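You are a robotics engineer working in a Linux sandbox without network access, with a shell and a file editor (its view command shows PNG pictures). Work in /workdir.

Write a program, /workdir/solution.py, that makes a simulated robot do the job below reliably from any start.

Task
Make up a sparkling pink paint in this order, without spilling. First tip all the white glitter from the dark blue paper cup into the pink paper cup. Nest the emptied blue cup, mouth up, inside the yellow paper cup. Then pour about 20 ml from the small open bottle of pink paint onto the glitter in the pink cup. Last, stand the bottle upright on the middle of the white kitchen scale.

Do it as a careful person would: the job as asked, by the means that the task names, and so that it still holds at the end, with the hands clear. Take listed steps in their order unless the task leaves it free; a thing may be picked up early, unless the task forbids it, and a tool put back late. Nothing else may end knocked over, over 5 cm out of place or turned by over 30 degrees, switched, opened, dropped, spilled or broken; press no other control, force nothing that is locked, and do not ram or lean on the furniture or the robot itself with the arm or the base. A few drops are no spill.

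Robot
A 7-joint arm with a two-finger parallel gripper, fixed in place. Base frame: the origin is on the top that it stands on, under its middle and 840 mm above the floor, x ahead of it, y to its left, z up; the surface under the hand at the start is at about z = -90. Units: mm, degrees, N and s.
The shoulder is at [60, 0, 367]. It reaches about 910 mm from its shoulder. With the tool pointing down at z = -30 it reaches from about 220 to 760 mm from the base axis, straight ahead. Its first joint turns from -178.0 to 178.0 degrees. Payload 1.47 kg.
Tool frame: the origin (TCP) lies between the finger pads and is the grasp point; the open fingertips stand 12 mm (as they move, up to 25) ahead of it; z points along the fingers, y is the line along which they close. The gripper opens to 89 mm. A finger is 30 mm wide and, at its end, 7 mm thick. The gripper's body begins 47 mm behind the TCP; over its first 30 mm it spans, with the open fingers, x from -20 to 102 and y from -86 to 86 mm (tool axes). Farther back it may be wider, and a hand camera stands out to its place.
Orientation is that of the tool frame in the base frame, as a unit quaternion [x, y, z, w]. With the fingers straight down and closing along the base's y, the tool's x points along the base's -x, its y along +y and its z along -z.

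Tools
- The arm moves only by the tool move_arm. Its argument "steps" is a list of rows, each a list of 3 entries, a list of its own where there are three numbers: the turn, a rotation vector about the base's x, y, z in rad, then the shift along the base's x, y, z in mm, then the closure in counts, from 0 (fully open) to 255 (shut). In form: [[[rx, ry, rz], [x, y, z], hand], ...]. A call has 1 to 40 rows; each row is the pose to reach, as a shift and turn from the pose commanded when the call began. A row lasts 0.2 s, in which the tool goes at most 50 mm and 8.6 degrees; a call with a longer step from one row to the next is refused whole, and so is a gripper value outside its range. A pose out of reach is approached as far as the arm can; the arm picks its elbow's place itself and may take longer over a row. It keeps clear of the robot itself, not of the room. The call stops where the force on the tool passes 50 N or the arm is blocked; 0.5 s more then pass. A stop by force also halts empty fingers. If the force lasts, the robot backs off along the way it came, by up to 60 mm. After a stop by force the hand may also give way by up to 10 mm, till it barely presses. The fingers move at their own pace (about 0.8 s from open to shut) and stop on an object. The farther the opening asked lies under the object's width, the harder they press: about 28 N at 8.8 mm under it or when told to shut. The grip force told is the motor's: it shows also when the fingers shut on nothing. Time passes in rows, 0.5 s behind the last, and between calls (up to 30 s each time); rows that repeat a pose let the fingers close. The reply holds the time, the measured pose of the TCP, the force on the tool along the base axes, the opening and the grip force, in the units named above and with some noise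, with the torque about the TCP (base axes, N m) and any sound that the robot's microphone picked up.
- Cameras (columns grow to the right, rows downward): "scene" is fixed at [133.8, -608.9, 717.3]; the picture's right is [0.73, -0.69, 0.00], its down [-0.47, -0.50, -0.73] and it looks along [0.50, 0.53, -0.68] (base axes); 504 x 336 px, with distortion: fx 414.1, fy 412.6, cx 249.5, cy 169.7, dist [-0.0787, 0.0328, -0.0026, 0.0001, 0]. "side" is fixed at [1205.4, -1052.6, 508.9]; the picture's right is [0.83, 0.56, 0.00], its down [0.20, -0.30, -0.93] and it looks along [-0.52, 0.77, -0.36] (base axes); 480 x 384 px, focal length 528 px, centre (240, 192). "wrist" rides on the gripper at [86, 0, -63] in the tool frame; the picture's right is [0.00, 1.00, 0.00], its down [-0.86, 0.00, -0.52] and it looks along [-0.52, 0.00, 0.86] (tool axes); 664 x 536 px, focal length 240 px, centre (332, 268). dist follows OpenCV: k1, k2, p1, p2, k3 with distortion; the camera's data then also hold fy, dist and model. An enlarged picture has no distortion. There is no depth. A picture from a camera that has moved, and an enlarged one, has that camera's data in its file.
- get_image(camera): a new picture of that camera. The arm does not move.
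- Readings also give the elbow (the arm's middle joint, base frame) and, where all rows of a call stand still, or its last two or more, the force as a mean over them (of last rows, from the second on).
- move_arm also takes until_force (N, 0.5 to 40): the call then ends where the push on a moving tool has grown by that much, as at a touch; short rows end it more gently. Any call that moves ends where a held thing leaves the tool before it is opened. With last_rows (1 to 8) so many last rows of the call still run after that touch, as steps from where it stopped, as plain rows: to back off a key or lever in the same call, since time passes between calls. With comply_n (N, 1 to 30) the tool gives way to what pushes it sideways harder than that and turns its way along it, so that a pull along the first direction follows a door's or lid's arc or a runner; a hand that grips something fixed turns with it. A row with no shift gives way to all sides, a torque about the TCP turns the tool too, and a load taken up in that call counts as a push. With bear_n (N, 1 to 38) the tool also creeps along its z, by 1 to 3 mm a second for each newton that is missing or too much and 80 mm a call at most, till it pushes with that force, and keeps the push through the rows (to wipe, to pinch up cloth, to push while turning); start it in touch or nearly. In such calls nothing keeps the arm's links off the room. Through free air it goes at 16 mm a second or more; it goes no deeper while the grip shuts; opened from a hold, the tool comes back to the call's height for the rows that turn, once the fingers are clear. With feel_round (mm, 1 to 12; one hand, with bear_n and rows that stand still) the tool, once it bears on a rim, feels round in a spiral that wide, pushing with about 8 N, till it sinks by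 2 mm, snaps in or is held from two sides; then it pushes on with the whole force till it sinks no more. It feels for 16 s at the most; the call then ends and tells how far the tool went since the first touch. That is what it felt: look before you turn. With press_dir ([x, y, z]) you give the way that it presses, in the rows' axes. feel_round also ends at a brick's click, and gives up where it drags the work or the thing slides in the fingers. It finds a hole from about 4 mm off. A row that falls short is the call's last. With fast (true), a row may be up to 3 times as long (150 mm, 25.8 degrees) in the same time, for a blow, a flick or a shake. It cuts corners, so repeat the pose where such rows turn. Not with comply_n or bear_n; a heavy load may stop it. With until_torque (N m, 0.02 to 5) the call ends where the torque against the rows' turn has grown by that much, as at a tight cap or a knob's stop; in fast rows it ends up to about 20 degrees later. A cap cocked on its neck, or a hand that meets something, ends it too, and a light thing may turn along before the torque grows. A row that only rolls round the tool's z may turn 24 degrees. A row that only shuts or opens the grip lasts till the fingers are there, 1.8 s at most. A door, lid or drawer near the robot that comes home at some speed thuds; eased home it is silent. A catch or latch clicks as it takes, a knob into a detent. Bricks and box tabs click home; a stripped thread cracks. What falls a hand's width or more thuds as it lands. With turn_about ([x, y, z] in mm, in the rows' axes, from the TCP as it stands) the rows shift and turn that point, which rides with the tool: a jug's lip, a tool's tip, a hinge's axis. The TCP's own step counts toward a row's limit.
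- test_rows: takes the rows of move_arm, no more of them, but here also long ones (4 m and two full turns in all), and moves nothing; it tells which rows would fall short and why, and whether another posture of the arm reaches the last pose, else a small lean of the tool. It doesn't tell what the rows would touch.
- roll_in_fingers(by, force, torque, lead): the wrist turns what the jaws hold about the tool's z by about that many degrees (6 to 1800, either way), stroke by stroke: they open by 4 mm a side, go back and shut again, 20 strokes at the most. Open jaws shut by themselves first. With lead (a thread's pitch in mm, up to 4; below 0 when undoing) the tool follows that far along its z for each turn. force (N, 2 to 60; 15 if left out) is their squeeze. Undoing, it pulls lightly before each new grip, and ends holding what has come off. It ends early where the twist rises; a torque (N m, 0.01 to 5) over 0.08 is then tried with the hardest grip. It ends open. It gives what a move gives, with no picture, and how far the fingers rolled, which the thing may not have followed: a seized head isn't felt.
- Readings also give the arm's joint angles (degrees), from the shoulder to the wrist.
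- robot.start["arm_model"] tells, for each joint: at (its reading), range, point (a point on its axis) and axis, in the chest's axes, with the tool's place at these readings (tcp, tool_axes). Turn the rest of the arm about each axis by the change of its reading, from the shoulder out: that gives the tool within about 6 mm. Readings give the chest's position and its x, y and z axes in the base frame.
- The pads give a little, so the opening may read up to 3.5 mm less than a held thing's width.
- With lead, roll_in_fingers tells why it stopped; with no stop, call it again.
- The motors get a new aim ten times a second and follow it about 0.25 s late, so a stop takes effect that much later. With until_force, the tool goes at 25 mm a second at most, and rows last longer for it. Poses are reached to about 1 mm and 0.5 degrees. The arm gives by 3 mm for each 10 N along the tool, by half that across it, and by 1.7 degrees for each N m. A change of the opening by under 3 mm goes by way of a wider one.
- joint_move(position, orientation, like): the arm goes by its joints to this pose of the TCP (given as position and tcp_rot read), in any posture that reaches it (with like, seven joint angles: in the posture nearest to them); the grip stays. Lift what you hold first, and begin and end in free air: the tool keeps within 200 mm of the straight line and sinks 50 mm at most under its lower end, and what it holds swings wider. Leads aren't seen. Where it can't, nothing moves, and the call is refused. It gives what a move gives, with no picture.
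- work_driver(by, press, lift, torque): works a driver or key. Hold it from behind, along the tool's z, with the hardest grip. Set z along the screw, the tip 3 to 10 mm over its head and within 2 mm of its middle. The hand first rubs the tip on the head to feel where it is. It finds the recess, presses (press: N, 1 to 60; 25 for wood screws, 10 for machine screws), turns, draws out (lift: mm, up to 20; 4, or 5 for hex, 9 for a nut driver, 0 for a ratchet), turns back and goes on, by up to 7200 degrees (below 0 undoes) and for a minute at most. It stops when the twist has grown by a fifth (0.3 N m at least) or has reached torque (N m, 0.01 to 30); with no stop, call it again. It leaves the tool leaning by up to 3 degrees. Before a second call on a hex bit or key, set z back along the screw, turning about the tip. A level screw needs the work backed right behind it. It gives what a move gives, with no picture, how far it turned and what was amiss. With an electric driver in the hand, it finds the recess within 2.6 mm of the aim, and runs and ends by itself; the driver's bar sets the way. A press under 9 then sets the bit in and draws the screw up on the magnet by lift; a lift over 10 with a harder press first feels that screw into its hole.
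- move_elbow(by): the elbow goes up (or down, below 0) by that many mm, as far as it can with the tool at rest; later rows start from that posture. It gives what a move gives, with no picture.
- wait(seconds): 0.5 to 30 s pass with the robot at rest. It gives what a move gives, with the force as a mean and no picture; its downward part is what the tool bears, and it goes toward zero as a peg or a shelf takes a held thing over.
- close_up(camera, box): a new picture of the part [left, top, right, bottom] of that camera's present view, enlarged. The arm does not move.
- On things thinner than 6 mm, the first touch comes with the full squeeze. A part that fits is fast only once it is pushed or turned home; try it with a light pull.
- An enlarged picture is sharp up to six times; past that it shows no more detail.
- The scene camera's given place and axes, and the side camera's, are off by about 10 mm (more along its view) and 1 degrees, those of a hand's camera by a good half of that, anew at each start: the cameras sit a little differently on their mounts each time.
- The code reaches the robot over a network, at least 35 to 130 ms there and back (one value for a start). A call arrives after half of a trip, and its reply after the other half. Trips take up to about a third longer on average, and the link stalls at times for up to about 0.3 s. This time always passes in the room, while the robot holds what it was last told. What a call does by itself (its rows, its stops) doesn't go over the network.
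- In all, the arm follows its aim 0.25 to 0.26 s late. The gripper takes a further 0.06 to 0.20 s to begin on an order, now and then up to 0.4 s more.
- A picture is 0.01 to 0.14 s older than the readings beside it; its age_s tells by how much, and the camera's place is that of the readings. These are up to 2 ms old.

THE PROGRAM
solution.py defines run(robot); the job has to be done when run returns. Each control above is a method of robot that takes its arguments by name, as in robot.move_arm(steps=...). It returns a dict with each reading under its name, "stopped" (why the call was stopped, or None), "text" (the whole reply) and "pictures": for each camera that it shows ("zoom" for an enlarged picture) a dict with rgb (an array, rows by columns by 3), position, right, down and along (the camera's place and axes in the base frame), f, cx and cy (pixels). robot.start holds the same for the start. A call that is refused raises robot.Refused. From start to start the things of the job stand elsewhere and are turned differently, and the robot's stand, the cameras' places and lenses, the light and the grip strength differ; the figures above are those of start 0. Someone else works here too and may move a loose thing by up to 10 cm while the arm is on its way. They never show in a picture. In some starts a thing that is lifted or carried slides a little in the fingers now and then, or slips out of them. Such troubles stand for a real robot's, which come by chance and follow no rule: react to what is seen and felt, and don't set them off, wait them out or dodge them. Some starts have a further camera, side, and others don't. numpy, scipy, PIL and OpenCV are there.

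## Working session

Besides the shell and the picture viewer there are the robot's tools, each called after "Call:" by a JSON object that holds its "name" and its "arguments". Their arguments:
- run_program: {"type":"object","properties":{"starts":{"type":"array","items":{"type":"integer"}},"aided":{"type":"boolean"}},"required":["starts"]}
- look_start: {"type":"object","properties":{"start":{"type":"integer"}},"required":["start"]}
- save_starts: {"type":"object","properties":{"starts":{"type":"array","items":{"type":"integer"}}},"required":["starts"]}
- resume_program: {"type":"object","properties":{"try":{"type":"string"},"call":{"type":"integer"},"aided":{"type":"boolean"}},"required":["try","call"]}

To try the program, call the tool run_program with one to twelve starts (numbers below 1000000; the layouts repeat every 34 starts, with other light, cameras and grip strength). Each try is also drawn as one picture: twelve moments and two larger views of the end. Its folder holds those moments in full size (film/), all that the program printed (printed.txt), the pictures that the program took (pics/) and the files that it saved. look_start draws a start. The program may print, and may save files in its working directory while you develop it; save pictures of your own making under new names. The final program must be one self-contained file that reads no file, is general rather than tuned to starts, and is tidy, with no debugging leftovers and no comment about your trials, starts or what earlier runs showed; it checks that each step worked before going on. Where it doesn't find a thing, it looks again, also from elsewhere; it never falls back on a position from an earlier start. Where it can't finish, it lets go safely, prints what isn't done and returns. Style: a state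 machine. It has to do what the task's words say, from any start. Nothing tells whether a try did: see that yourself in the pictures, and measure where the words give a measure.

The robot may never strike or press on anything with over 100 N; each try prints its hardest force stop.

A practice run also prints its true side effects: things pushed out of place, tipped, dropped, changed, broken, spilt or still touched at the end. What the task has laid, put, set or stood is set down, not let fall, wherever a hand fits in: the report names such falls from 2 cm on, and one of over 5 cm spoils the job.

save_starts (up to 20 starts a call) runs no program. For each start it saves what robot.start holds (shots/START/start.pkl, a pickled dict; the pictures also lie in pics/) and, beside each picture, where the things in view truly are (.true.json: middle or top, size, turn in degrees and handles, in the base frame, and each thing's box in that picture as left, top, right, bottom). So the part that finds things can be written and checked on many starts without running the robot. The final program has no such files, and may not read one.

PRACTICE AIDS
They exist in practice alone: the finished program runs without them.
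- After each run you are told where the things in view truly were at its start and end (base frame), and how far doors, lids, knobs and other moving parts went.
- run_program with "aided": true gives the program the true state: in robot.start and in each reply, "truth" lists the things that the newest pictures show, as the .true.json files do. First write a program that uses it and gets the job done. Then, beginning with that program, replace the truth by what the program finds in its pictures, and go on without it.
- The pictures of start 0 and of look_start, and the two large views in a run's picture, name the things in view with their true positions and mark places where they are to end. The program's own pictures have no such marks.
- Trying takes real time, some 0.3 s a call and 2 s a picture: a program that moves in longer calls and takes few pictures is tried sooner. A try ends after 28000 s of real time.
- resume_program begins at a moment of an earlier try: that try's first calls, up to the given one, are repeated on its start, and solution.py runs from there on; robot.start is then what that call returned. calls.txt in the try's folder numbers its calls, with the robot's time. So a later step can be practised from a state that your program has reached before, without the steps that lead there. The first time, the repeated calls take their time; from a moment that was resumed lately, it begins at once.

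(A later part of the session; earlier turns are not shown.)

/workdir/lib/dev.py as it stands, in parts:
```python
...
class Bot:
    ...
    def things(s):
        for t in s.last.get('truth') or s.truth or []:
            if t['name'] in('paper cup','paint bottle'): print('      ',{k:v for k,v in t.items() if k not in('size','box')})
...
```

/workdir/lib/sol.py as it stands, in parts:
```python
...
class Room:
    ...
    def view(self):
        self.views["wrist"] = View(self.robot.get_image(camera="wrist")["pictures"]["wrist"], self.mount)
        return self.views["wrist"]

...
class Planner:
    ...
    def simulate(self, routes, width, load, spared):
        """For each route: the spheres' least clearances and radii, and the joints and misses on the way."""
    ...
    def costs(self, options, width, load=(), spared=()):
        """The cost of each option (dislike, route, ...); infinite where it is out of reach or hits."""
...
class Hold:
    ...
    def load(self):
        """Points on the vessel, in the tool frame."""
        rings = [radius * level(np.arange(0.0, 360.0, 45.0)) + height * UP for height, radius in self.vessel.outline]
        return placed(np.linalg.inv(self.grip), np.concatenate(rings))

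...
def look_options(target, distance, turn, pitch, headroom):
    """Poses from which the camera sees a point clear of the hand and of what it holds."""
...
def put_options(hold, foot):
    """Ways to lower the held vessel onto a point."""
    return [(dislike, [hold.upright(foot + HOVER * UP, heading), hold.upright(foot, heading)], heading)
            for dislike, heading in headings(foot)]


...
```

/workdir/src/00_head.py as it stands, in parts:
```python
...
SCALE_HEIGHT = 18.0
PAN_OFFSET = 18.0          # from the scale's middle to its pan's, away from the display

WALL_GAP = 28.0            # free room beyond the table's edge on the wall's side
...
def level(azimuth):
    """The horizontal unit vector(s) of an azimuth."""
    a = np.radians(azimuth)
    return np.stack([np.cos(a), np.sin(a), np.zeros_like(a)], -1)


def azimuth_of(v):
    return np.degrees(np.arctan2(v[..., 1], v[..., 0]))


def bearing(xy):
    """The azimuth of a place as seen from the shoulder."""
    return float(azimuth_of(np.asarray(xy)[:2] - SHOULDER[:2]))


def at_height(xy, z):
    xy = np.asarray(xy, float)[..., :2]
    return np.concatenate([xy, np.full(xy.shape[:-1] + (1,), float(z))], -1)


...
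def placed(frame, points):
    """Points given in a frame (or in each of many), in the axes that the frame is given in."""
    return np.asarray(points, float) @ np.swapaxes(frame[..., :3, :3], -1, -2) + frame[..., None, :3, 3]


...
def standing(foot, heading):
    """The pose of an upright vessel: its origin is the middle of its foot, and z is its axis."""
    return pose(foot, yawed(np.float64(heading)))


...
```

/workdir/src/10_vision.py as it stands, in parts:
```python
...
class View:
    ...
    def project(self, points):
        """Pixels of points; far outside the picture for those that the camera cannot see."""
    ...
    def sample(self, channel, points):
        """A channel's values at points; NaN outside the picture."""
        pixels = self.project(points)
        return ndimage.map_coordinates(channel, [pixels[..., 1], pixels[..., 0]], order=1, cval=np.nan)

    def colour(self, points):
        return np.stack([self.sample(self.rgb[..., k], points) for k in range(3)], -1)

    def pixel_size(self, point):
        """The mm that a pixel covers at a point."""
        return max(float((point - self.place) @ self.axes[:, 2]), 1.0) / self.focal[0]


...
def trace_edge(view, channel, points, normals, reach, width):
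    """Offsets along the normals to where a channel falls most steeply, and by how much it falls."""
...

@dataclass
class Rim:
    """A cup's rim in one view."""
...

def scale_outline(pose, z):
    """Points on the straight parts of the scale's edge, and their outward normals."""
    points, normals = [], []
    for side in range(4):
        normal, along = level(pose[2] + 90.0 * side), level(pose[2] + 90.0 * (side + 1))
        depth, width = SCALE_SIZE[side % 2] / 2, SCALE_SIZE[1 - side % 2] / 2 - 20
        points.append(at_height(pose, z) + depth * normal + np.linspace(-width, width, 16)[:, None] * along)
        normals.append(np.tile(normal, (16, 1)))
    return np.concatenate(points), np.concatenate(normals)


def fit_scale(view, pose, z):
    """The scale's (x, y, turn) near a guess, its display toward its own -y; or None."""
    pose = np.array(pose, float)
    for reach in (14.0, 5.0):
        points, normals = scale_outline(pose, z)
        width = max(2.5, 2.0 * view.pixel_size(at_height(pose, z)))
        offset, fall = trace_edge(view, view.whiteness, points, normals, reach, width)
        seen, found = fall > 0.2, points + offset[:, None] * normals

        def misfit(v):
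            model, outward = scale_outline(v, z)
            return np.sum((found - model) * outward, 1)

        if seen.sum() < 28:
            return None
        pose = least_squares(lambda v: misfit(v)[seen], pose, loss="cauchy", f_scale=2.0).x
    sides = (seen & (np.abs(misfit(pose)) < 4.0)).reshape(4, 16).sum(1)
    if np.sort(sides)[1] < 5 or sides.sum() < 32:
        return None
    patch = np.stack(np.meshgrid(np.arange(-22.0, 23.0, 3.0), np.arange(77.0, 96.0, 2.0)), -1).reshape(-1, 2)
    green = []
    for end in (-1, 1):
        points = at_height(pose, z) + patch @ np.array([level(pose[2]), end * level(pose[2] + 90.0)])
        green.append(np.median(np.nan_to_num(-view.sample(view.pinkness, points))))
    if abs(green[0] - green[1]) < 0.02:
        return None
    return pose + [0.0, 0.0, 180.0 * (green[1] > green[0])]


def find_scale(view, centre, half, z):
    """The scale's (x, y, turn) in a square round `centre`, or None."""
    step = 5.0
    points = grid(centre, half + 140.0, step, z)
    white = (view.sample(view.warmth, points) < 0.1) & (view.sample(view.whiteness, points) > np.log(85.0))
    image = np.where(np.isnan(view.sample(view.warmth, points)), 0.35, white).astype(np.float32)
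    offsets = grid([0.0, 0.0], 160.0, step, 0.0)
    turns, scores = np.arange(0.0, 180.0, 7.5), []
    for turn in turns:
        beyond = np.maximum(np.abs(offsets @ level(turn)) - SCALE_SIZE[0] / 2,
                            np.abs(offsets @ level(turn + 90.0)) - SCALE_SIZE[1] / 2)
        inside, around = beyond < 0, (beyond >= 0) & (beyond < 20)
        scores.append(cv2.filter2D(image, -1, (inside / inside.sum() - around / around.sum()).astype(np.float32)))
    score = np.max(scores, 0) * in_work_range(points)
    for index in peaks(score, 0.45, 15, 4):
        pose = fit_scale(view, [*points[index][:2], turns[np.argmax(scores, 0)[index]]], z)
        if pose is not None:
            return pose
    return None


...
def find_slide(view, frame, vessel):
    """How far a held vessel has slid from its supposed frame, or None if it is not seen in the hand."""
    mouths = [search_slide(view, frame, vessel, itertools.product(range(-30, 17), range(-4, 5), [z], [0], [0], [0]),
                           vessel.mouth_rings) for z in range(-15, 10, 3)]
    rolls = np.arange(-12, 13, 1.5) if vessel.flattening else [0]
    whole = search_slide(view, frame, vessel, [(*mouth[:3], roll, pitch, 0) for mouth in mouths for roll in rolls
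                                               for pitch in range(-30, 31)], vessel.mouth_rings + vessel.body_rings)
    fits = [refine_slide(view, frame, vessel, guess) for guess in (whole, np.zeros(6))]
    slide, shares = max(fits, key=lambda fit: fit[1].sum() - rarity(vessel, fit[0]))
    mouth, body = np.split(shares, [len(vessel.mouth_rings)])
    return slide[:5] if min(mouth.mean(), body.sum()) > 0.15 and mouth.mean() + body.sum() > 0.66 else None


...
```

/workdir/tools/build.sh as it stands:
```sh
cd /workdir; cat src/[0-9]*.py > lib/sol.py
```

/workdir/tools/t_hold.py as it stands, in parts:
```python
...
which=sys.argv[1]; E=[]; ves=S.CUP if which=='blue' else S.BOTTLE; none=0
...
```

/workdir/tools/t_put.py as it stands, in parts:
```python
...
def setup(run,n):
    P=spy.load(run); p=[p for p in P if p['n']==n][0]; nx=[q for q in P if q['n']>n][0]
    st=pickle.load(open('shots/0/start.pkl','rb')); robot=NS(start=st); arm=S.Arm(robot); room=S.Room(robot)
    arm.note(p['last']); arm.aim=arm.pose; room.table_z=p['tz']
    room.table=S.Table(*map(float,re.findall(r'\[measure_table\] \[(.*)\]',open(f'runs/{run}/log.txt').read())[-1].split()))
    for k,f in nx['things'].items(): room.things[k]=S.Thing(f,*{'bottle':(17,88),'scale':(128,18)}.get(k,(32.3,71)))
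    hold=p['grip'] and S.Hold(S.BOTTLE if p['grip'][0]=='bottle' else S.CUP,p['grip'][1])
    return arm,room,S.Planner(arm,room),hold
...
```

```bash
cd /workdir; cat > tools/t_scale.py <<'E'
"""Collects rectified scale tops from spy runs and evaluates orientation cues."""
import sys,glob,os; sys.path.insert(0,'/workdir/lib')
import pickle, numpy as np, sol as S, spy
from PIL import Image
out=[]
for d in sorted(glob.glob('runs/02[468]_start*')):
    run=os.path.basename(d)
    if not os.path.exists(d+'/meta.pkl'): continue
    P=spy.load(run); sc=None
    for p in P:
        for t in p['truth'] or []:
            if t['name']=='kitchen scale': sc=t
        if p['cam']!='wrist' or sc is None: continue
        v=spy.view(run,p); z=p['tz']+18
        px=v.project(np.array([*sc['centre'][:2],z]))
        if not(0<px[0]<664 and 0<px[1]<536): continue
        # fit the outline only
        pose=np.array([*sc['centre'][:2],sc['yaw']],float); ok=True
        for reach in (14.,5.):
            points,normals=S.scale_outline(pose,z)
            width=max(2.5,2*v.pixel_size(S.at_height(pose,z)))
            offset,fall=S.trace_edge(v,v.whiteness,points,normals,reach,width)
            seen,found=fall>0.2,points+offset[:,None]*normals
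            def misfit(x):
                m,o=S.scale_outline(x,z); return np.sum((found-m)*o,1)
            if seen.sum()<28: ok=False;break
            pose=S.least_squares(lambda x:misfit(x)[seen],pose,loss='cauchy',f_scale=2.).x
        if not ok: continue
        sides=(seen&(np.abs(misfit(pose))<4)).reshape(4,16).sum(1)
        if np.sort(sides)[1]<5 or sides.sum()<32: continue
        g=np.stack(np.meshgrid(np.arange(-95,96.),np.arange(-120,121.),indexing='ij'),-1)
        pts=S.at_height(pose,z)+g@np.array([S.level(pose[2]),S.level(pose[2]+90)])
        out.append(dict(run=run,n=p['n'],ctx=p['ctx'],size=v.pixel_size(S.at_height(pose,z)),rgb=v.colour(pts).astype(np.float32),err=np.linalg.norm(pose[:2]-sc['centre'][:2])))
pickle.dump(out,open('view/scales.pkl','wb')); print(len(out))
E
sh tools/build.sh; time python3 tools/t_scale.py
```

```text
501
real	1m11.967s
user	1m6.236s
sys	0m2.491s
```

```bash
cd /workdir; cat > tools/t_scale2.py <<'E'
import pickle, numpy as np, warnings; warnings.simplefilter('ignore')
from scipy import ndimage
from PIL import Image
O=pickle.load(open('view/scales.pkl','rb'))
def lev(a): a=np.radians(a); return np.stack([np.cos(a),np.sin(a)],-1)
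def samp(im,pts): return ndimage.map_coordinates(im,[pts[...,0]+95,pts[...,1]+120],order=1,cval=np.nan)
rows=[]
for o in O:
    rgb=o['rgb']; W=np.log(rgb.min(-1)+25); r,g,b=np.moveaxis(rgb,-1,0); G=-(r+b-2*g)/(r+g+b+20)
    patch=np.stack(np.meshgrid(np.arange(-22.,23,3),np.arange(77.,96,2)),-1).reshape(-1,2)
    gr=[np.median(np.nan_to_num(samp(G,patch*[1,e]))) for e in(-1,1)]
    ring=lev(np.arange(0,360,15.)); bt=[]
    for e in(-1,1):
        c=np.array([55.,-86])*-e
        ann=samp(W,c+np.concatenate([13*ring,15*ring])); disc=samp(W,c+np.concatenate([3*ring,6*ring]))
        bt.append(np.nan_to_num(np.percentile(ann,20)-np.percentile(disc,30)))
    rows.append((gr[0]-gr[1],bt[0],bt[1],o['size'],o['err']))
R=np.array(rows); np.set_printoptions(precision=2,suppress=True,linewidth=200)
print('green diff pct',np.percentile(R[:,0],[0,1,2,5,10,50,100]))
print('button right',np.percentile(R[:,1],[0,1,2,5,10,50,100])); print('button wrong',np.percentile(R[:,2],[0,50,90,95,98,99,100]))
print('green wrong',(R[:,0]<-0.02).sum(),'unknown',(abs(R[:,0])<=0.02).sum())
bad=[i for i,r in enumerate(R) if r[1]-r[2]<0.25 or r[0]<0.02]
for i in bad: print(O[i]['run'],O[i]['n'],O[i]['ctx'][:30],R[i])
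tiles=[np.nan_to_num(O[i]['rgb']).astype(np.uint8) for i in bad][:30]
while len(tiles)%6: tiles.append(tiles[0]*0)
Image.fromarray(np.concatenate([np.concatenate(tiles[i:i+6],1) for i in range(0,len(tiles),6)])).save('view/a.png')
E
python3 tools/t_scale2.py
```

```text
green diff pct [-0.35 -0.04 -0.02 -0.01 -0.01  0.04  0.4 ]
button right [-1.34 -0.5  -0.36 -0.06  0.    0.63  1.05]
button wrong [-1.68 -0.02  0.    0.01  0.1   0.22  0.5 ]
green wrong 19 unknown 107
024_start0 1 survey [ 0.02  0.79 -0.05  1.92 10.41]
024_start0 45 check_glitter/locate/look [ 0.01  0.   -0.05  1.18  0.46]
024_start0 60 check_nest/locate/look [ 0.02  0.85 -0.02  1.11  1.75]
024_start0 92 stand_bottle/hover/check_hold [-0.01 -0.14 -0.03  0.99  0.71]
024_start10 46 check_glitter/locate/look [-0.03  0.05 -0.02  1.14  2.77]
024_start10 93 stand_bottle/hover/check_hold [-0.    0.65 -0.03  0.92  0.8 ]
024_start11 8 survey [-0.01  0.68 -0.01  1.5   2.13]
024_start11 12 survey/look [-0.   -0.09 -0.01  1.39  5.72]
024_start11 45 check_glitter/locate/look [ 0.01  0.75 -0.02  1.22  4.26]
024_start12 31 tip_glitter/begin_pour/locate/ [-0.04  0.66  0.    0.89  2.27]
024_start12 82 check_glitter/locate/look [ 0.01  0.65 -0.03  1.09  2.3 ]
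024_start12 97 check_nest/locate/look [0.05 0.   0.   1.01 2.8 ]
024_start12 114 pour_paint/begin_pour/locate/l [-0.    0.82  0.    0.9   2.42]
024_start12 124 check_paint/locate/look [0.   0.8  0.   0.89 2.14]
024_start5 6 survey [ 0.    0.47 -0.12  1.53  4.6 ]
024_start5 31 tip_glitter/begin_pour/locate/ [0.01 0.63 0.17 1.01 1.86]
024_start5 76 pour_paint/begin_pour/locate/l [ 0.02  0.61 -0.31  1.    0.81]
024_start5 91 stand_bottle/hover/check_hold [-0.   -0.42 -0.03  0.97  1.05]
024_start6 61 check_nest/locate/look [ 0.01  0.02 -0.01  1.04  1.55]
024_start6 93 stand_bottle/hover/check_hold [ 0.05 -0.07 -0.01  0.91  0.97]
024_start6 99 check_bottle/locate/look [ 0.01  0.56 -0.01  1.02  1.04]
024_start8 31 tip_glitter/begin_pour/locate/ [-0.04  0.66  0.01  1.    0.57]
024_start8 35 tip_glitter/begin_pour/check_h [ 0.07 -0.82  0.    0.86  3.04]
024_start8 90 stand_bottle/hover/check_hold [-0.01  0.65 -0.02  0.94  0.64]
026_start1 54 check_glitter/locate/look [ 0.05  0.   -0.03  1.21  2.91]
026_start1 80 take_bottle/take/surround/loca [0.01 0.91 0.   0.93 3.68]
026_start1 131 stand_bottle/hover/check_hold [ 0.04 -0.19 -0.01  0.93  0.45]
026_start1 133 stand_bottle/lower/check_hold [-0.01  0.   -0.01  0.64  2.11]
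026_start1 140 check_bottle/locate/look [-0.    0.6  -0.01  1.02  2.  ]
026_start14 111 check_paint/locate/look [ 0.   -0.52 -0.01  0.92  2.08]
026_start14 139 stand_bottle/hover/check_hold [-0.02 -0.34 -0.01  0.91  1.08]
026_start14 141 stand_bottle/lower/check_hold [-0.02  0.28 -0.12  0.64  2.26]
026_start15 53 check_glitter/locate/look [-0.01  0.69  0.06  1.1   1.49]
026_start16 6 survey [0.05 0.55 0.5  1.51 0.28]
026_start16 74 check_nest/locate/look [-0.01  0.16 -0.92  1.07  0.98]
026_start16 139 stand_bottle/hover/check_hold [-0.01  0.05 -0.01  0.94  0.83]
026_start16 141 stand_bottle/lower/check_hold [-0.01  0.    0.    0.66  1.03]
026_start16 148 check_bottle/locate/look [ 0.    0.63 -0.    1.05  0.96]
026_start17 148 stand_bottle/hover/check_hold [ 0.    0.65 -0.13  0.97  0.96]
026_start17 150 stand_bottle/lower/check_hold [ 0.01  0.75 -0.05  0.68  1.22]
026_start17 153 recover/check_hold [ 0.    0.7  -0.05  0.67  0.69]
026_start17 160 stand_bottle/hover/check_hold [ 0.    0.63 -0.15  0.97  0.55]
026_start17 162 stand_bottle/lower/check_hold [ 0.01  0.71 -0.04  0.68  1.3 ]
026_start17 165 recover/check_hold [ 0.01  0.71 -0.05  0.68  0.98]
026_start17 172 stand_bottle/hover/check_hold [-0.    0.61 -0.13  0.97  0.3 ]
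026_start17 174 stand_bottle/lower/check_hold [ 0.    0.75 -0.04  0.68  0.94]
026_start17 177 recover/check_hold [ 0.01  0.75 -0.04  0.68  1.15]
026_start18 164 stand_bottle/hover/check_hold [ 0.01 -0.07 -0.01  0.93  1.76]
026_start18 166 stand_bottle/lower/check_hold [-0.01  0.1  -0.03  0.64  2.42]
026_start18 169 recover/check_hold [-0.01  0.06 -0.03  0.64  2.52]
026_start18 176 stand_bottle/hover/check_hold [ 0.01 -0.22 -0.01  0.92  1.34]
026_start18 178 stand_bottle/lower/check_hold [-0.01  0.06 -0.04  0.64  2.11]
026_start18 181 recover/check_hold [-0.01  0.04 -0.03  0.64  2.17]
026_start18 185 recover/check_hold [-0.01  0.49 -0.02  1.17  1.8 ]
026_start18 209 take_bottle/take/surround/loca [ 0.    0.42 -0.02  1.69  1.45]
026_start18 242 take_bottle/take/surround/loca [ 0.    0.41 -0.01  1.69  1.29]
026_start18 275 take_bottle/take/surround/loca [-0.    0.42 -0.02  1.69  1.34]
026_start18 308 take_bottle/take/surround/loca [ 0.    0.4  -0.01  1.7   1.4 ]
026_start18 314 take_bottle/take/surround/loca [-0.01  0.43 -0.01  1.73  0.84]
026_start18 341 take_bottle/take/surround/loca [ 0.    0.41 -0.01  1.7   1.24]
026_start18 347 take_bottle/take/surround/loca [-0.    0.42 -0.01  1.72  1.09]
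026_start19 6 survey [-0.    0.5  -0.02  1.54  5.95]
026_start19 54 check_glitter/locate/look [-0.03  0.21 -0.08  1.15  0.98]
026_start19 58 nest_cup/locate/look [ 0.02  0.95 -0.01  0.97  1.55]
026_start19 137 stand_bottle/hover/check_hold [ 0.03 -0.04 -0.01  0.92  0.71]
026_start19 139 stand_bottle/lower/check_hold [-0.01 -0.5  -0.02  0.65  0.82]
026_start2 75 check_nest/locate/look [-0.01  0.71 -0.01  1.06  1.25]
026_start2 81 take_bottle/take/surround/loca [0.06 0.13 0.   0.93 1.52]
026_start2 143 stand_bottle/hover/check_hold [-0.02 -0.07 -0.02  0.91  1.39]
026_start2 145 stand_bottle/lower/check_hold [-0.01  0.06 -0.02  0.64  0.72]
026_start3 6 survey [-0.01  0.25 -0.1   1.54  3.57]
026_start3 11 survey/look [-0.    0.86 -0.21  0.78  3.99]
026_start3 23 take_cup/take/surround/locate/ [ 0.01 -0.16  0.02  0.96  0.77]
026_start3 37 tip_glitter/begin_pour/locate/ [ 0.04 -0.08  0.    0.93  1.27]
026_start3 54 check_glitter/locate/look [ 0.04 -0.44  0.08  1.13  1.62]
026_start3 80 take_bottle/take/surround/loca [ 0.06 -1.1   0.    0.92  1.34]
026_start3 111 check_paint/locate/look [-0.05  0.12 -0.02  0.98  0.89]
026_start3 135 stand_bottle/hover/check_hold [-0.01  0.63 -0.02  0.91  0.34]
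026_start3 137 stand_bottle/lower/check_hold [-0.01  0.8  -0.01  0.64  0.53]
026_start4 14 survey/look [ 0.01 -0.41 -0.66  1.17  8.06]
026_start4 23 take_cup/take/surround/locate/ [ 0.02  0.68 -0.02  1.02  2.29]
026_start4 139 stand_bottle/hover/check_hold [-0.01 -0.38 -0.03  0.98  1.76]
026_start4 141 stand_bottle/lower/check_hold [-0.    0.84 -0.02  0.7   2.36]
026_start7 213 stand_bottle/hover/check_hold [ 0.02  0.67 -0.87  0.94  0.43]
026_start7 215 stand_bottle/lower/check_hold [ 0.02  0.72 -0.04  0.65  0.25]
026_start7 218 recover/check_hold [ 0.01  0.74 -0.04  0.64  0.23]
026_start7 225 stand_bottle/hover/check_hold [ 0.01  0.66 -1.25  0.94  0.48]
026_start7 227 stand_bottle/lower/check_hold [ 0.01  0.71 -0.05  0.65  0.19]
026_start7 230 recover/check_hold [ 0.    0.72 -0.05  0.65  0.23]
026_start7 264 take_bottle/take/surround/loca [ 0.05  0.   -0.02  0.94  0.66]
026_start9 37 tip_glitter/begin_pour/locate/ [ 0.01  0.59 -0.02  1.02  0.12]
026_start9 42 tip_glitter/begin_pour/check_h [-0.01  0.   -0.01  0.74  4.09]
026_start9 191 stand_bottle/hover/check_hold [-0.01  0.62 -0.03  1.    0.68]
026_start9 193 stand_bottle/lower/check_hold [-0.01  0.68 -0.01  0.71  0.48]
028_start12 77 check_nest/locate/look [ 0.05  0.   -0.    1.01  2.81]
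028_start17 114 check_paint/locate/look/check_ [-0.01 -0.05 -0.03  0.98  1.52]
028_start17 139 check_paint/locate/look/check_ [-0.01 -0.   -0.02  0.98  2.86]
028_start17 164 check_paint/locate/look/check_ [-0.01 -0.11 -0.03  0.96  1.39]
028_start17 215 check_paint/locate/look/check_ [-0.01 -0.02 -0.02  1.02  2.31]
028_start17 244 stand_bottle/hover/check_hold [ 0.    0.61 -0.08  0.98  0.56]
028_start17 246 stand_bottle/lower/check_hold [ 0.01  0.67 -0.03  0.73  0.73]
028_start18 11 survey/look [ 0.    0.01 -0.09  0.91  7.12]
028_start18 215 stand_bottle/hover/check_hold [-0.01  0.65 -0.02  0.97  1.21]
028_start18 217 stand_bottle/lower/check_hold [ 0.    0.77 -0.02  0.72  1.65]
028_start18 224 check_bottle/locate/look [-0.01  0.54 -0.    1.01  1.2 ]
028_start20 14 survey/look [ 0.01 -0.02 -0.03  1.32  2.59]
028_start21 38 tip_glitter/begin_pour/locate/ [0.03 0.   0.09 0.95 1.19]
028_start21 98 pour_paint/begin_pour/locate/l [-0.   -0.02 -0.06  0.95  1.21]
028_start21 111 check_paint/locate/look/check_ [-0.01 -0.03 -0.05  0.95  1.06]
028_start21 115 check_paint/locate/look/check_ [-0.25 -0.36 -0.03  0.98  2.1 ]
028_start21 123 pour_paint/begin_pour/locate/l [-0.   -0.04 -0.02  0.97  1.38]
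028_start21 125 recover/check_hold [-0.01 -0.03 -0.05  0.97  1.41]
028_start21 129 recover/set_down/look/check_ho [ 0.05 -0.06  0.    0.97  1.94]
028_start21 162 check_paint/locate/look/check_ [-0.02  0.   -0.06  0.94  1.52]
028_start21 166 check_paint/locate/look/check_ [-0.3  -0.63 -0.02  0.98  2.08]
028_start21 170 check_paint/locate/look/check_ [0.02 0.59 0.   0.94 0.73]
028_start21 194 stand_bottle/hover/check_hold [ 0.05  0.01 -0.01  0.89  1.66]
028_start21 196 stand_bottle/lower/check_hold [-0.02  0.   -0.04  0.66  2.19]
028_start22 24 take_cup/take/surround/locate/ [ 0.06 -0.23  0.    0.96  1.89]
028_start23 56 check_glitter/locate/look/chec [ 0.03 -0.25 -0.01  1.16  4.02]
028_start23 60 nest_cup/locate/look/check_hol [ 0.02 -0.05  0.02  0.96  3.25]
028_start23 114 stand_bottle/locate/look/check [ 0.01  0.5  -0.02  1.35  2.19]
028_start23 117 stand_bottle/locate/look/check [ 0.01  0.52 -0.02  1.35  2.24]
028_start23 120 stand_bottle/locate/look/check [-0.    0.4  -0.02  1.74  2.15]
028_start23 123 stand_bottle/locate/look/check [-0.02  0.43 -0.02  1.42  2.3 ]
028_start23 126 stand_bottle/hover/check_hold [-0.26  0.02 -0.01  0.94  2.22]
028_start23 128 stand_bottle/lower/check_hold [-0.35  0.01 -0.01  0.69  2.34]
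028_start23 135 check_bottle/locate/look [-0.01  0.49 -0.02  1.01  2.44]
028_start23 145 take_bottle/take/surround/loca [-0.01  0.51 -0.02  1.01  2.55]
028_start23 148 take_bottle/take/surround/stay [-0.    0.01 -0.05  0.85  2.23]
028_start23 150 take_bottle/take/surround/stay [-0.02  0.   -0.03  0.6   2.99]
028_start23 156 take_bottle/take/check_hold [ 0.05  0.09 -0.02  1.07  1.8 ]
028_start23 162 stand_bottle/hover/check_hold [ 0.02  0.   -0.02  0.88  2.26]
028_start23 164 stand_bottle/lower/check_hold [-0.02  0.    0.    0.65  2.67]
028_start23 171 check_bottle/locate/look [-0.02  0.53 -0.01  1.01  2.31]
028_start23 174 check_bottle/locate/look [ 0.    0.43 -0.    1.36  2.27]
028_start23 177 check_bottle/locate/look [ 0.02  0.48 -0.01  1.36  2.21]
028_start23 183 check_bottle/locate/look [-0.02  0.43 -0.01  1.43  2.19]
028_start23 190 take_bottle/take/surround/loca [-0.02  0.54 -0.01  1.    2.33]
028_start23 193 take_bottle/take/surround/stay [ 0.05 -0.13 -0.    0.81  1.75]
028_start23 195 take_bottle/take/surround/stay [-0.02  0.   -0.    0.56  2.68]
028_start23 201 take_bottle/take/check_hold [ 0.04 -1.34 -0.03  1.04  1.5 ]
028_start23 209 stand_bottle/lower/check_hold [-0.02  0.   -0.    0.66  2.79]
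028_start23 216 check_bottle/locate/look [-0.02  0.52  0.    1.    2.2 ]
028_start23 219 check_bottle/locate/look [ 0.02  0.48 -0.01  1.35  2.38]
028_start7 213 stand_bottle/locate/look/check [ 0.02  0.74 -0.01  1.36  0.99]
028_start7 219 stand_bottle/hover/check_hold [0.01 0.61 0.05 0.99 0.76]
028_start7 221 stand_bottle/lower/check_hold [-0.01  0.66  0.    0.75  0.56]
```

View /workdir/view/a.png

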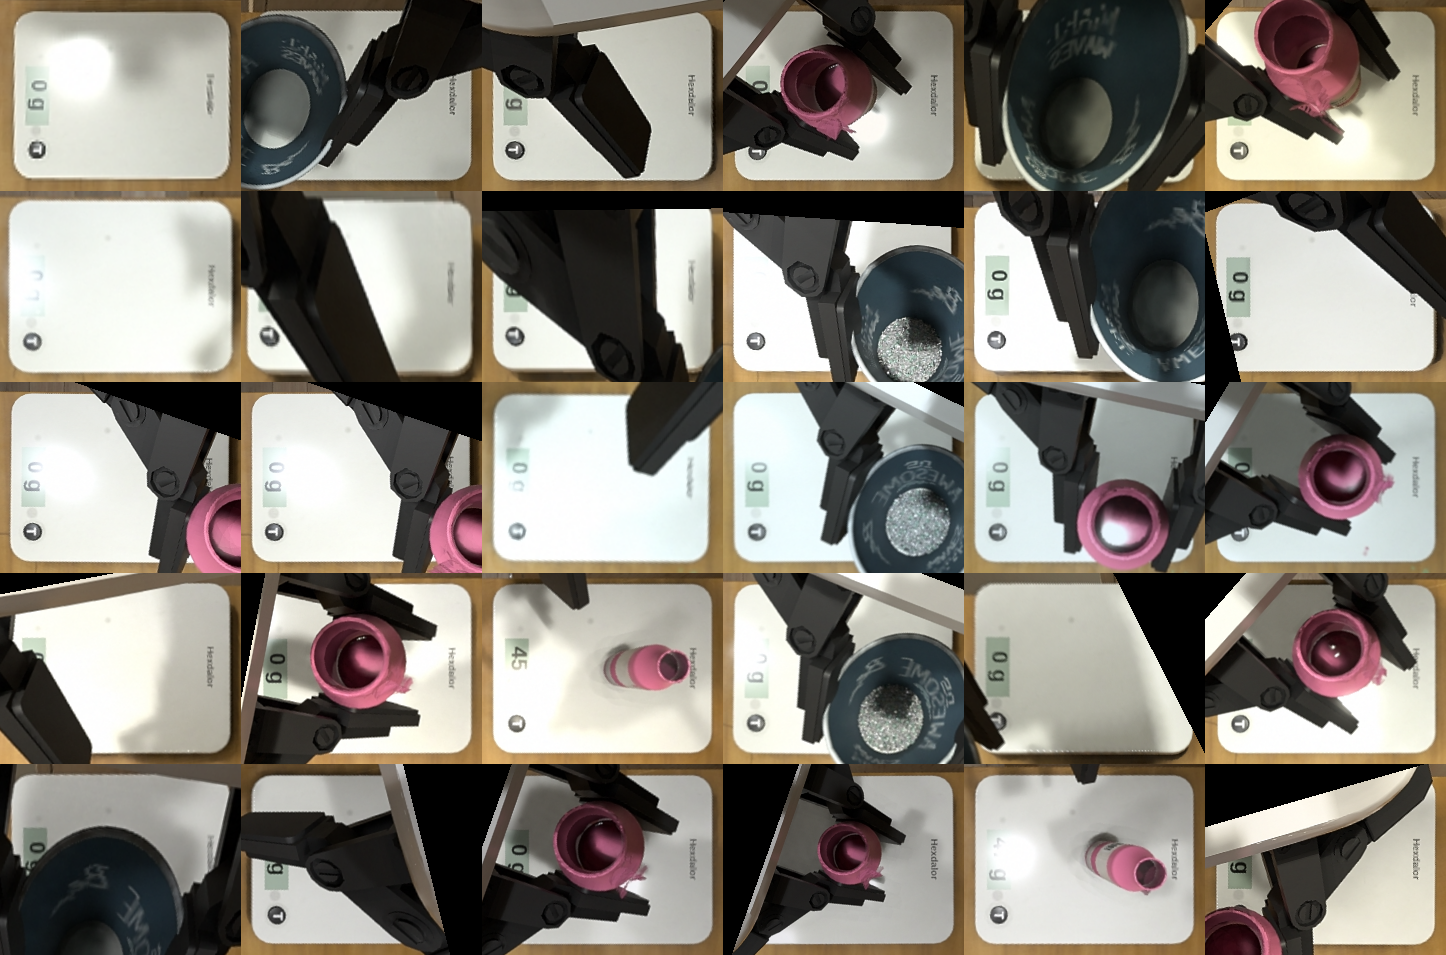

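```bash
cd /workdir; cat >> tools/t_scale2.py <<'E'
print('----')
for pa,pd in((20,30),(10,30),(5,30),(10,50)):
    res=[]
    for o in O:
        W=np.log(o['rgb'].min(-1)+25); ring=lev(np.arange(0,360,15.)); bt=[]
        for e in(1,-1):
            c=np.array([55.,-86])*e
            ann=samp(W,c+14*ring); disc=samp(W,c+5*ring)
            bt.append(np.nan_to_num(np.percentile(ann,pa)-np.percentile(disc,pd)))
        res.append(bt)
    res=np.array(res); key=np.array([('stand_bottle/locate' in o['ctx'] or 'check_bottle/locate' in o['ctx']) for o in O]); sv=np.array([o['ctx']=='survey' for o in O])
    print(pa,pd,'wrong top',np.sort(res[:,1])[-5:],'key right low',np.sort(res[key,0])[:6],key.sum(),'survey low',np.sort(res[sv,0])[:8],sv.sum())
E
python3 tools/t_scale2.py | sed -n '/----/,$p'
```

```text
----
20 30 wrong top [0.27 0.28 0.36 0.43 0.63] key right low [0.53 0.55 0.56 0.56 0.57 0.58] 99 survey low [0.25 0.28 0.35 0.39 0.41 0.41 0.42 0.42] 86
10 30 wrong top [0.06 0.07 0.11 0.11 0.34] key right low [0.52 0.54 0.56 0.56 0.57 0.57] 99 survey low [0.19 0.27 0.28 0.32 0.39 0.41 0.41 0.41] 86
5 30 wrong top [0.01 0.02 0.04 0.06 0.06] key right low [0.52 0.54 0.56 0.56 0.57 0.57] 99 survey low [0.16 0.17 0.23 0.28 0.39 0.39 0.4  0.41] 86
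10 50 wrong top [0.   0.   0.01 0.02 0.06] key right low [0.35 0.36 0.36 0.37 0.39 0.39] 99 survey low [-0.04  0.07  0.19  0.22  0.23  0.27  0.28  0.29] 86
```

```bash
cd /workdir; python3 tools/summ.py 028; grep -n "PRINT\|costs" runs/028_start20/log.txt | head -40; grep -n "stand_bottle" runs/028_start20/log.txt | head -12
```

```text
028_start7 P42 g0.02 g0.239 shift63:yellow=None low0.5 shift69:yellow=None noglance70y P42 ml0.0 ml0.0 ml0.78 ml5.60 ml6.03 ml5.16 ml8.66 ml8.22 ml8.22 ml15.2 ml16.0 ml16.0 ml20.4 shift219:scale=None low-0.6 1300 s
028_start12 P42 g0.003 H57:[1.4, -0.6, 4.4]24/23 g0.329 H61:[1.3, -1.0, 3.7]3/0 H65:[0.9, -1.2, 4.4]3/0 shift65:yellow=None H68:[0.6, -2.3, 4.3]3/0 low0.2 H71:[-1.6, -4.0, 4.4]7/0 shift71:yellow=None noglance72y P36 ml13.0 ml13.0 ml13.0 ml18.2 shift143:scale=None low0.8 639 s
028_start17 P42 H39:[1.0, 1.4, 4.6]3/4 H44:[1.4, 0.9, 5.3]56/55 H52:[0.9, 0.5, 4.7]4/4 g0.024 H56:[1.2, 0.6, 5.3]17/17 g0.274 H60:[0.9, 1.4, 5.3]6/5 H64:[1.3, 0.5, 5.5]1/0 shift64:yellow=None H67:[1.1, 0.6, 5.2]1/0 low1.0 H70:[0.7, 0.3, 5.6]1/0 shift70:yellow=None noglance71y P48 ml6.47 ml6.03 ml6.03 ml9.97 ml9.53 ml9.97 ml11.7 ml12.1 ml11.7 <173 POUR_PAINT: the bottle has slid far in the fingers> H183:[-2.9, 0.4, 0.6]3/0 low-0.3 P48 ml12.1 ml12.1 ml12.1 ml20.4 TEST238 shift244:scale=None low0.3 1125 s
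028_start18 P42 g0.022 g0.249 noglance61y shift64:yellow=None low0.6 shift69:yellow=None P48 ml7.78 ml7.78 ml8.22 ml9.53 ml9.97 ml9.53 ml10.4 ml10.4 ml10.4 cost175:3.5 ml10.8 ml10.8 ml14.3 ml20.0 shift215:scale=None low-1.0 1186 s
028_start20 P42 g0.036 g0.262 shift63:yellow=None noglance64y low0.4 shift69:yellow=None noglance70y P42 ml20.4 cost113:inf <113 STAND_BOTTLE: there is no clear way to put it down> cost117:inf <117 STAND_BOTTLE: there is no clear way to put it down> cost121:inf <121 STAND_BOTTLE: there is no clear way to put it down> low0.3 P42 shift161:scale=None low0.0 607 s
028_start21 P42 g0.004 g0.229 shift63:yellow=None low0.5 shift69:yellow=None noglance70y P42 noslide93 <93 TAKE_BOTTLE: it is not clear how the bottle sits in the hand> noslide94 H94:[1.0, 0.6, -23.5]3/0 noslide98 H98:[-1.0, 0.3, -25.7]4/0 noslide103 H103:[-0.8, 0.3, -26.2]51/55 H111:[1.9, -1.1, -7.7]4/1 ml13.4 ml14.3 ml13.4 <124 POUR_PAINT: the bottle has slid far in the fingers> low-1.0 P42 ml13.9 ml14.3 ml13.9 ml19.5 H194:[3.1, 1.7, -0.0]2/0 shift194:scale=None low0.7 808 s
028_start22 P55 g0.034 g0.244 shift63:yellow=None noglance64y low0.6 shift69:yellow=None noglance70y P42 ml20.0 cost116:5.2 shift119:scale=None low0.5 511 s
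028_start23 P42 g0.022 g0.247 shift64:yellow=None low0.1 shift70:yellow=None noglance71y P55 cost98:4.1 cost102:3.9 ml17.8 low0.1 P36 shift162:scale=None low-0.2 P42 shift207:scale=None low-0.1 717 s
16:      [costs] best 0.8 of 51/99 
19:      [costs] best 0.4 of 49/99 
22:      [costs] best 0.2 of 75/99 
37:      [costs] best 0.0 of 73/99 
42:      [costs] best 0.0 of 45/55 short 0 -41.0
61:      [costs] best 0.0 of 65/99 
72:      [costs] best 0.3 of 29/264 [-45.  20.  40.   0.]
83:      [costs] best 0.3 of 1/1 
102:      [costs] best 0.0 of 75/99 
113:      [costs] best 0.0 of 57/99 
124:      [costs] best 0.0 of 5/11 4.0
158:      [costs] best 0.0 of 57/99 
165:      [costs] best 0.0 of 83/99 
170:      [costs] best 0.7 of 7/55 short 0 -88.0
189:      [costs] best 0.0 of 65/99 
200:      [costs] best 0.3 of 101/264 [-29.  20.  40.   0.]
211:      [costs] best 0.3 of 1/1 
219:      [costs] best 0.0 of 65/99 
230:PRINT The pink cup holds 20.5 ml of paint.
231:      [costs] best 0.6 of 26/99 
240:      [costs] best inf of 0/11 -99.0
241:PRINT STAND_BOTTLE: there is no clear way to put it down
247:      [costs] best 0.6 of 18/99 
256:      [costs] best inf of 0/11 -99.0
257:PRINT STAND_BOTTLE: there is no clear way to put it down
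263:      [costs] best 0.6 of 18/99 
272:      [costs] best inf of 0/11 -99.0
273:PRINT STAND_BOTTLE: there is no clear way to put it down
279:      [costs] best 0.1 of 59/99 
288:      [costs] best 0.4 of 3/11 -88.0
315:      [costs] best 0.0 of 83/99 
320:      [costs] best 0.7 of 6/55 short 0 -88.0
339:      [costs] best 1.4 of 24/99 
348:      [costs] best 1.4 of 3/11 -84.0
371:      [costs] best 0.5 of 87/99 
375:      [costs] best 0.9 of 33/99 
379:PRINT The bottle stands 1 mm from the middle of the pan.
380:PRINT The job is done.
232:112 stand_bottle/locate/look     move11 t=157.1 p=[255.7, -196.5, 104.7] F=[-0.5, 0.1, -0.6] w=33.2 g=27.7 q=[-62, 45, -30, 159, -83, -70, -21]  
234:113 stand_bottle/locate/look/check_hold PIC wrist wrist
248:116 stand_bottle/locate/look     move1 t=159.3 p=[254.9, -197.1, 105.7] F=[0.3, 0.4, 0.3] w=33.2 g=27.1 q=[-62, 44, -30, 159, -83, -70, -21]  
250:117 stand_bottle/locate/look/check_hold PIC wrist wrist
264:120 stand_bottle/locate/look     move1 t=161.4 p=[255.9, -196.3, 106.5] F=[0.6, 0.5, -0.1] w=33.2 g=28.2 q=[-62, 44, -30, 159, -83, -69, -21]  
266:121 stand_bottle/locate/look/check_hold PIC wrist wrist
340:157 stand_bottle/locate/look     move14 t=206.6 p=[269.3, -246.2, 106.9] F=[0.0, -0.3, -0.3] w=33.3 g=27.7 q=[-51, 52, -38, 137, -96, -76, -6]  
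342:158 stand_bottle/locate/look/check_hold PIC wrist wrist
349:160 stand_bottle/hover           move14 t=210.8 p=[455.3, -175.2, 59.5] F=[-1.0, -0.1, -0.4] w=33.3 g=27.4 q=[-10, 56, 18, 120, 88, -62, -8]  
351:161 stand_bottle/hover/check_hold PIC wrist wrist
357:162 stand_bottle/lower           move4 t=212.6 p=[455.7, -174.6, -0.1] F=[0.2, -0.4, 0.2] w=33.3 g=27.7 q=[-7, 66, 15, 114, 84, -62, -3]  
359:163 stand_bottle/lower/check_hold PIC wrist wrist
```

```bash
cd /workdir; python3 - <<'E'
import re
def sub(path,old,new,n=1):
    s=open(path).read(); assert s.count(old)>=1,(path,old); 
    if n==1: assert s.count(old)==1,(path,old,s.count(old))
    open(path,'w').write(s.replace(old,new))
V='src/10_vision.py'
s=open(V).read()
a=s.index('def scale_outline'); b=s.index('@dataclass\nclass Table')
blk=s[a:b]
old=blk[blk.index('    patch = np.stack'):blk.index('def find_scale')]
blk=blk.replace(old,'''    circle, buttons = level(np.arange(0.0, 360.0, 15.0)), []
    for turn in (0.0, 180.0):
        button = placed(standing(at_height(pose, z), pose[2] + turn), [SCALE_BUTTON])
        around, inside = (view.sample(view.whiteness, button + radius * circle) for radius in (14.0, 5.0))
        buttons.append(np.nan_to_num(np.percentile(around, 5) - np.percentile(inside, 30)))
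    return pose + [0.0, 0.0, 180.0 * np.argmax(buttons)] if max(buttons) > 0.15 else None


''').replace('its display toward its own -y; or None.','or None. Its dark button tells which end is which.').replace('near a guess, or None. Its','near a guess, or None. Its')
blk=re.sub(r'\bpose\b','place',blk)
open(V,'w').write(s[:a]+blk+s[b:])
sub(V,'range(-15, 10, 3)','range(-33, 10, 3)')
sub(V,'\n\n\n\n# ---','\n\n\n# ---')
sub('src/00_head.py','''PAN_OFFSET = 18.0          # from the scale's middle to its pan's, away from the display
''','''SCALE_BUTTON = (55.0, -86.0, 0.0)
PAN_OFFSET = 18.0          # from the scale's middle to its pan's, away from the button's end
''')
E
sh tools/build.sh; sed -n '/^def scale_outline/,/^class Table/p' lib/sol.py; cat > tools/t_side.py <<'E'
import sys; sys.path.insert(0,'tools')
from t_put import *
for swing in (0,-35,35,-50,50,-70,70):
    arm,room,P,hold=setup(sys.argv[1],int(sys.argv[2])); sc=room.things['scale']
    O=S.look_options(sc.top,200+1.5*(sc.radius-32.3),swing,hold.pitch,100.)
    c=P.costs(O,arm.width,hold.load); k=c.argmin()
    _,_,j,_=P.simulate([O[k][1]],arm.width,hold.load,[]); arm.joints=np.radians(j[-1,0]); arm.aim=arm.pose=O[k][1][-1]
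    c2=P.costs(S.put_options(hold,sc.top),arm.width,hold.load,['scale'])
    print(swing,round(c[k],1),round(S.azimuth_of(arm.aim[:3,2])-S.bearing(sc.top)),j[-1,0],np.round(c2,1).tolist())
E
python3 tools/t_side.py 028_start20 113; cat tools/t_hold.py
```

```text
def scale_outline(place, z):
    """Points on the straight parts of the scale's edge, and their outward normals."""
    points, normals = [], []
    for side in range(4):
        normal, along = level(place[2] + 90.0 * side), level(place[2] + 90.0 * (side + 1))
        depth, width = SCALE_SIZE[side % 2] / 2, SCALE_SIZE[1 - side % 2] / 2 - 20
        points.append(at_height(place, z) + depth * normal + np.linspace(-width, width, 16)[:, None] * along)
        normals.append(np.tile(normal, (16, 1)))
    return np.concatenate(points), np.concatenate(normals)


def fit_scale(view, place, z):
    """The scale's (x, y, turn) near a guess, or None. Its dark button tells which end is which."""
    place = np.array(place, float)
    for reach in (14.0, 5.0):
        points, normals = scale_outline(place, z)
        width = max(2.5, 2.0 * view.pixel_size(at_height(place, z)))
        offset, fall = trace_edge(view, view.whiteness, points, normals, reach, width)
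        seen, found = fall > 0.2, points + offset[:, None] * normals

        def misfit(v):
            model, outward = scale_outline(v, z)
            return np.sum((found - model) * outward, 1)

        if seen.sum() < 28:
            return None
        place = least_squares(lambda v: misfit(v)[seen], place, loss="cauchy", f_scale=2.0).x
    sides = (seen & (np.abs(misfit(place)) < 4.0)).reshape(4, 16).sum(1)
    if np.sort(sides)[1] < 5 or sides.sum() < 32:
        return None
    circle, buttons = level(np.arange(0.0, 360.0, 15.0)), []
    for turn in (0.0, 180.0):
        button = placed(standing(at_height(place, z), place[2] + turn), [SCALE_BUTTON])
        around, inside = (view.sample(view.whiteness, button + radius * circle) for radius in (14.0, 5.0))
        buttons.append(np.nan_to_num(np.percentile(around, 5) - np.percentile(inside, 30)))
    return place + [0.0, 0.0, 180.0 * np.argmax(buttons)] if max(buttons) > 0.15 else None


def find_scale(view, centre, half, z):
    """The scale's (x, y, turn) in a square round `centre`, or None."""
    step = 5.0
    points = grid(centre, half + 140.0, step, z)
    white = (view.sample(view.warmth, points) < 0.1) & (view.sample(view.whiteness, points) > np.log(85.0))
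    image = np.where(np.isnan(view.sample(view.warmth, points)), 0.35, white).astype(np.float32)
    offsets = grid([0.0, 0.0], 160.0, step, 0.0)
    turns, scores = np.arange(0.0, 180.0, 7.5), []
    for turn in turns:
        beyond = np.maximum(np.abs(offsets @ level(turn)) - SCALE_SIZE[0] / 2,
                            np.abs(offsets @ level(turn + 90.0)) - SCALE_SIZE[1] / 2)
        inside, around = beyond < 0, (beyond >= 0) & (beyond < 20)
        scores.append(cv2.filter2D(image, -1, (inside / inside.sum() - around / around.sum()).astype(np.float32)))
    score = np.max(scores, 0) * in_work_range(points)
    for index in peaks(score, 0.45, 15, 4):
        place = fit_scale(view, [*points[index][:2], turns[np.argmax(scores, 0)[index]]], z)
        if place is not None:
            return place
    return None


@dataclass
class Table:
0 0.6 30 [-62.  44. -30. 159. -83. -70. -21.] [inf, inf, inf, inf, inf, inf, inf, inf, inf, inf, inf]
-35 2.5 0 [-47.  19. -30. 166. -56. -42.   6.] [inf, 2.0, inf, inf, inf, inf, inf, inf, inf, inf, inf]
35 0.0 30 [-62.  44. -30. 159. -83. -70. -21.] [inf, inf, inf, inf, inf, inf, inf, inf, inf, inf, inf]
-50 3.3 0 [-47.  19. -30. 166. -56. -42.   6.] [inf, 2.0, inf, inf, inf, inf, inf, inf, inf, inf, inf]
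50 0.0 45 [ -60.   47.  -30.  136. -100.  -70.   -4.] [2.9, 1.8, 8.0, inf, inf, inf, inf, inf, inf, inf, inf]
-70 4.8 0 [-47.  19. -30. 166. -56. -42.   6.] [inf, 2.0, inf, inf, inf, inf, inf, inf, inf, inf, inf]
70 0.1 60 [ -58.   56.  -29.  111. -112.  -76.    8.] [1.2, 0.8, 7.0, inf, inf, inf, inf, inf, inf, inf, inf]
import sys,pickle,time,os,glob; sys.path.insert(0,'/workdir/lib')
import numpy as np, sol as S, spy
from scipy.spatial.transform import Rotation as R
np.set_printoptions(precision=1,suppress=True,linewidth=200)
exec(os.environ.get('X',''))
which=sys.argv[1]; E=[]; ves=S.CUP if which=='blue' else S.BOTTLE; none=0
last=[]
rs=S.refine_slide
def rs2(*a): r=rs(*a); last.append(r); return r
S.refine_slide=rs2
for run in sum((sorted(glob.glob('runs/'+a+'*')) for a in sys.argv[2:]),[]):
    run=run[5:]; old=os.path.exists(f'runs/{run}/pics.pkl'); P=pickle.load(open(f'runs/{run}/pics.pkl','rb')) if old else spy.load(run); o=[]
    for p in P:
        if not p['grip'] or p['cam']!='wrist' or not p['truth'] or p['grip'][0]!=which: continue
        v=S.View(p['pic'],p['mount']) if old else spy.view(run,p)
        L=p['last']; fr0=S.pose(L['position'],R.from_quat(L['tcp_rot']).as_matrix())@np.linalg.inv(p['grip'][1])
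        last.clear(); s=S.find_slide(v,fr0,ves)
        if s is None: o.append(f"{p['n']}:None{[(r[1]*100).astype(int).tolist() for r in last]}"); none+=1; continue
        sh=[r[1] for r in last if np.all(r[0][:5]==s)][0]
        fr=S.slid(fr0,ves,s); mid=S.placed(fr,[[0,0,ves.height/2]])[0]
        t=min([t for t in p['truth'] if t['name']==('paper cup' if which=='blue' else 'paint bottle')],key=lambda t:np.linalg.norm(t['centre']-mid))
        e=[*(t['centre']-mid)@fr[:3,:3],t.get('tilt',0)-S.angle_between(fr[:3,2],S.UP),t.get('tilt',0),*s,(sh[:len(ves.mouth_rings)].mean()+sh[len(ves.mouth_rings):].sum())*100]; E.append(e)
        if (os.environ.get('V') and np.any(np.abs(s)>np.array(ves.noise))) or np.abs(e[:4]).max()>4.5: o.append(f"{p['n']}:{s} err{np.array(e[:4])} t{e[4]} s{(sh*100).astype(int)}")
    if o: print(run,*o,sep='\n    ')
E=np.array(E)
for m in(E[:,4]<30,E[:,4]>=30): print(m.sum(),'err mean',E[m,:4].mean(0),'sd',E[m,:4].std(0),'max',np.abs(E[m,:4]).max(0),'slide med',np.median(E[m,5:10],0),'share',np.sort(E[m,-1])[:14].astype(int))
print('none',none)
```

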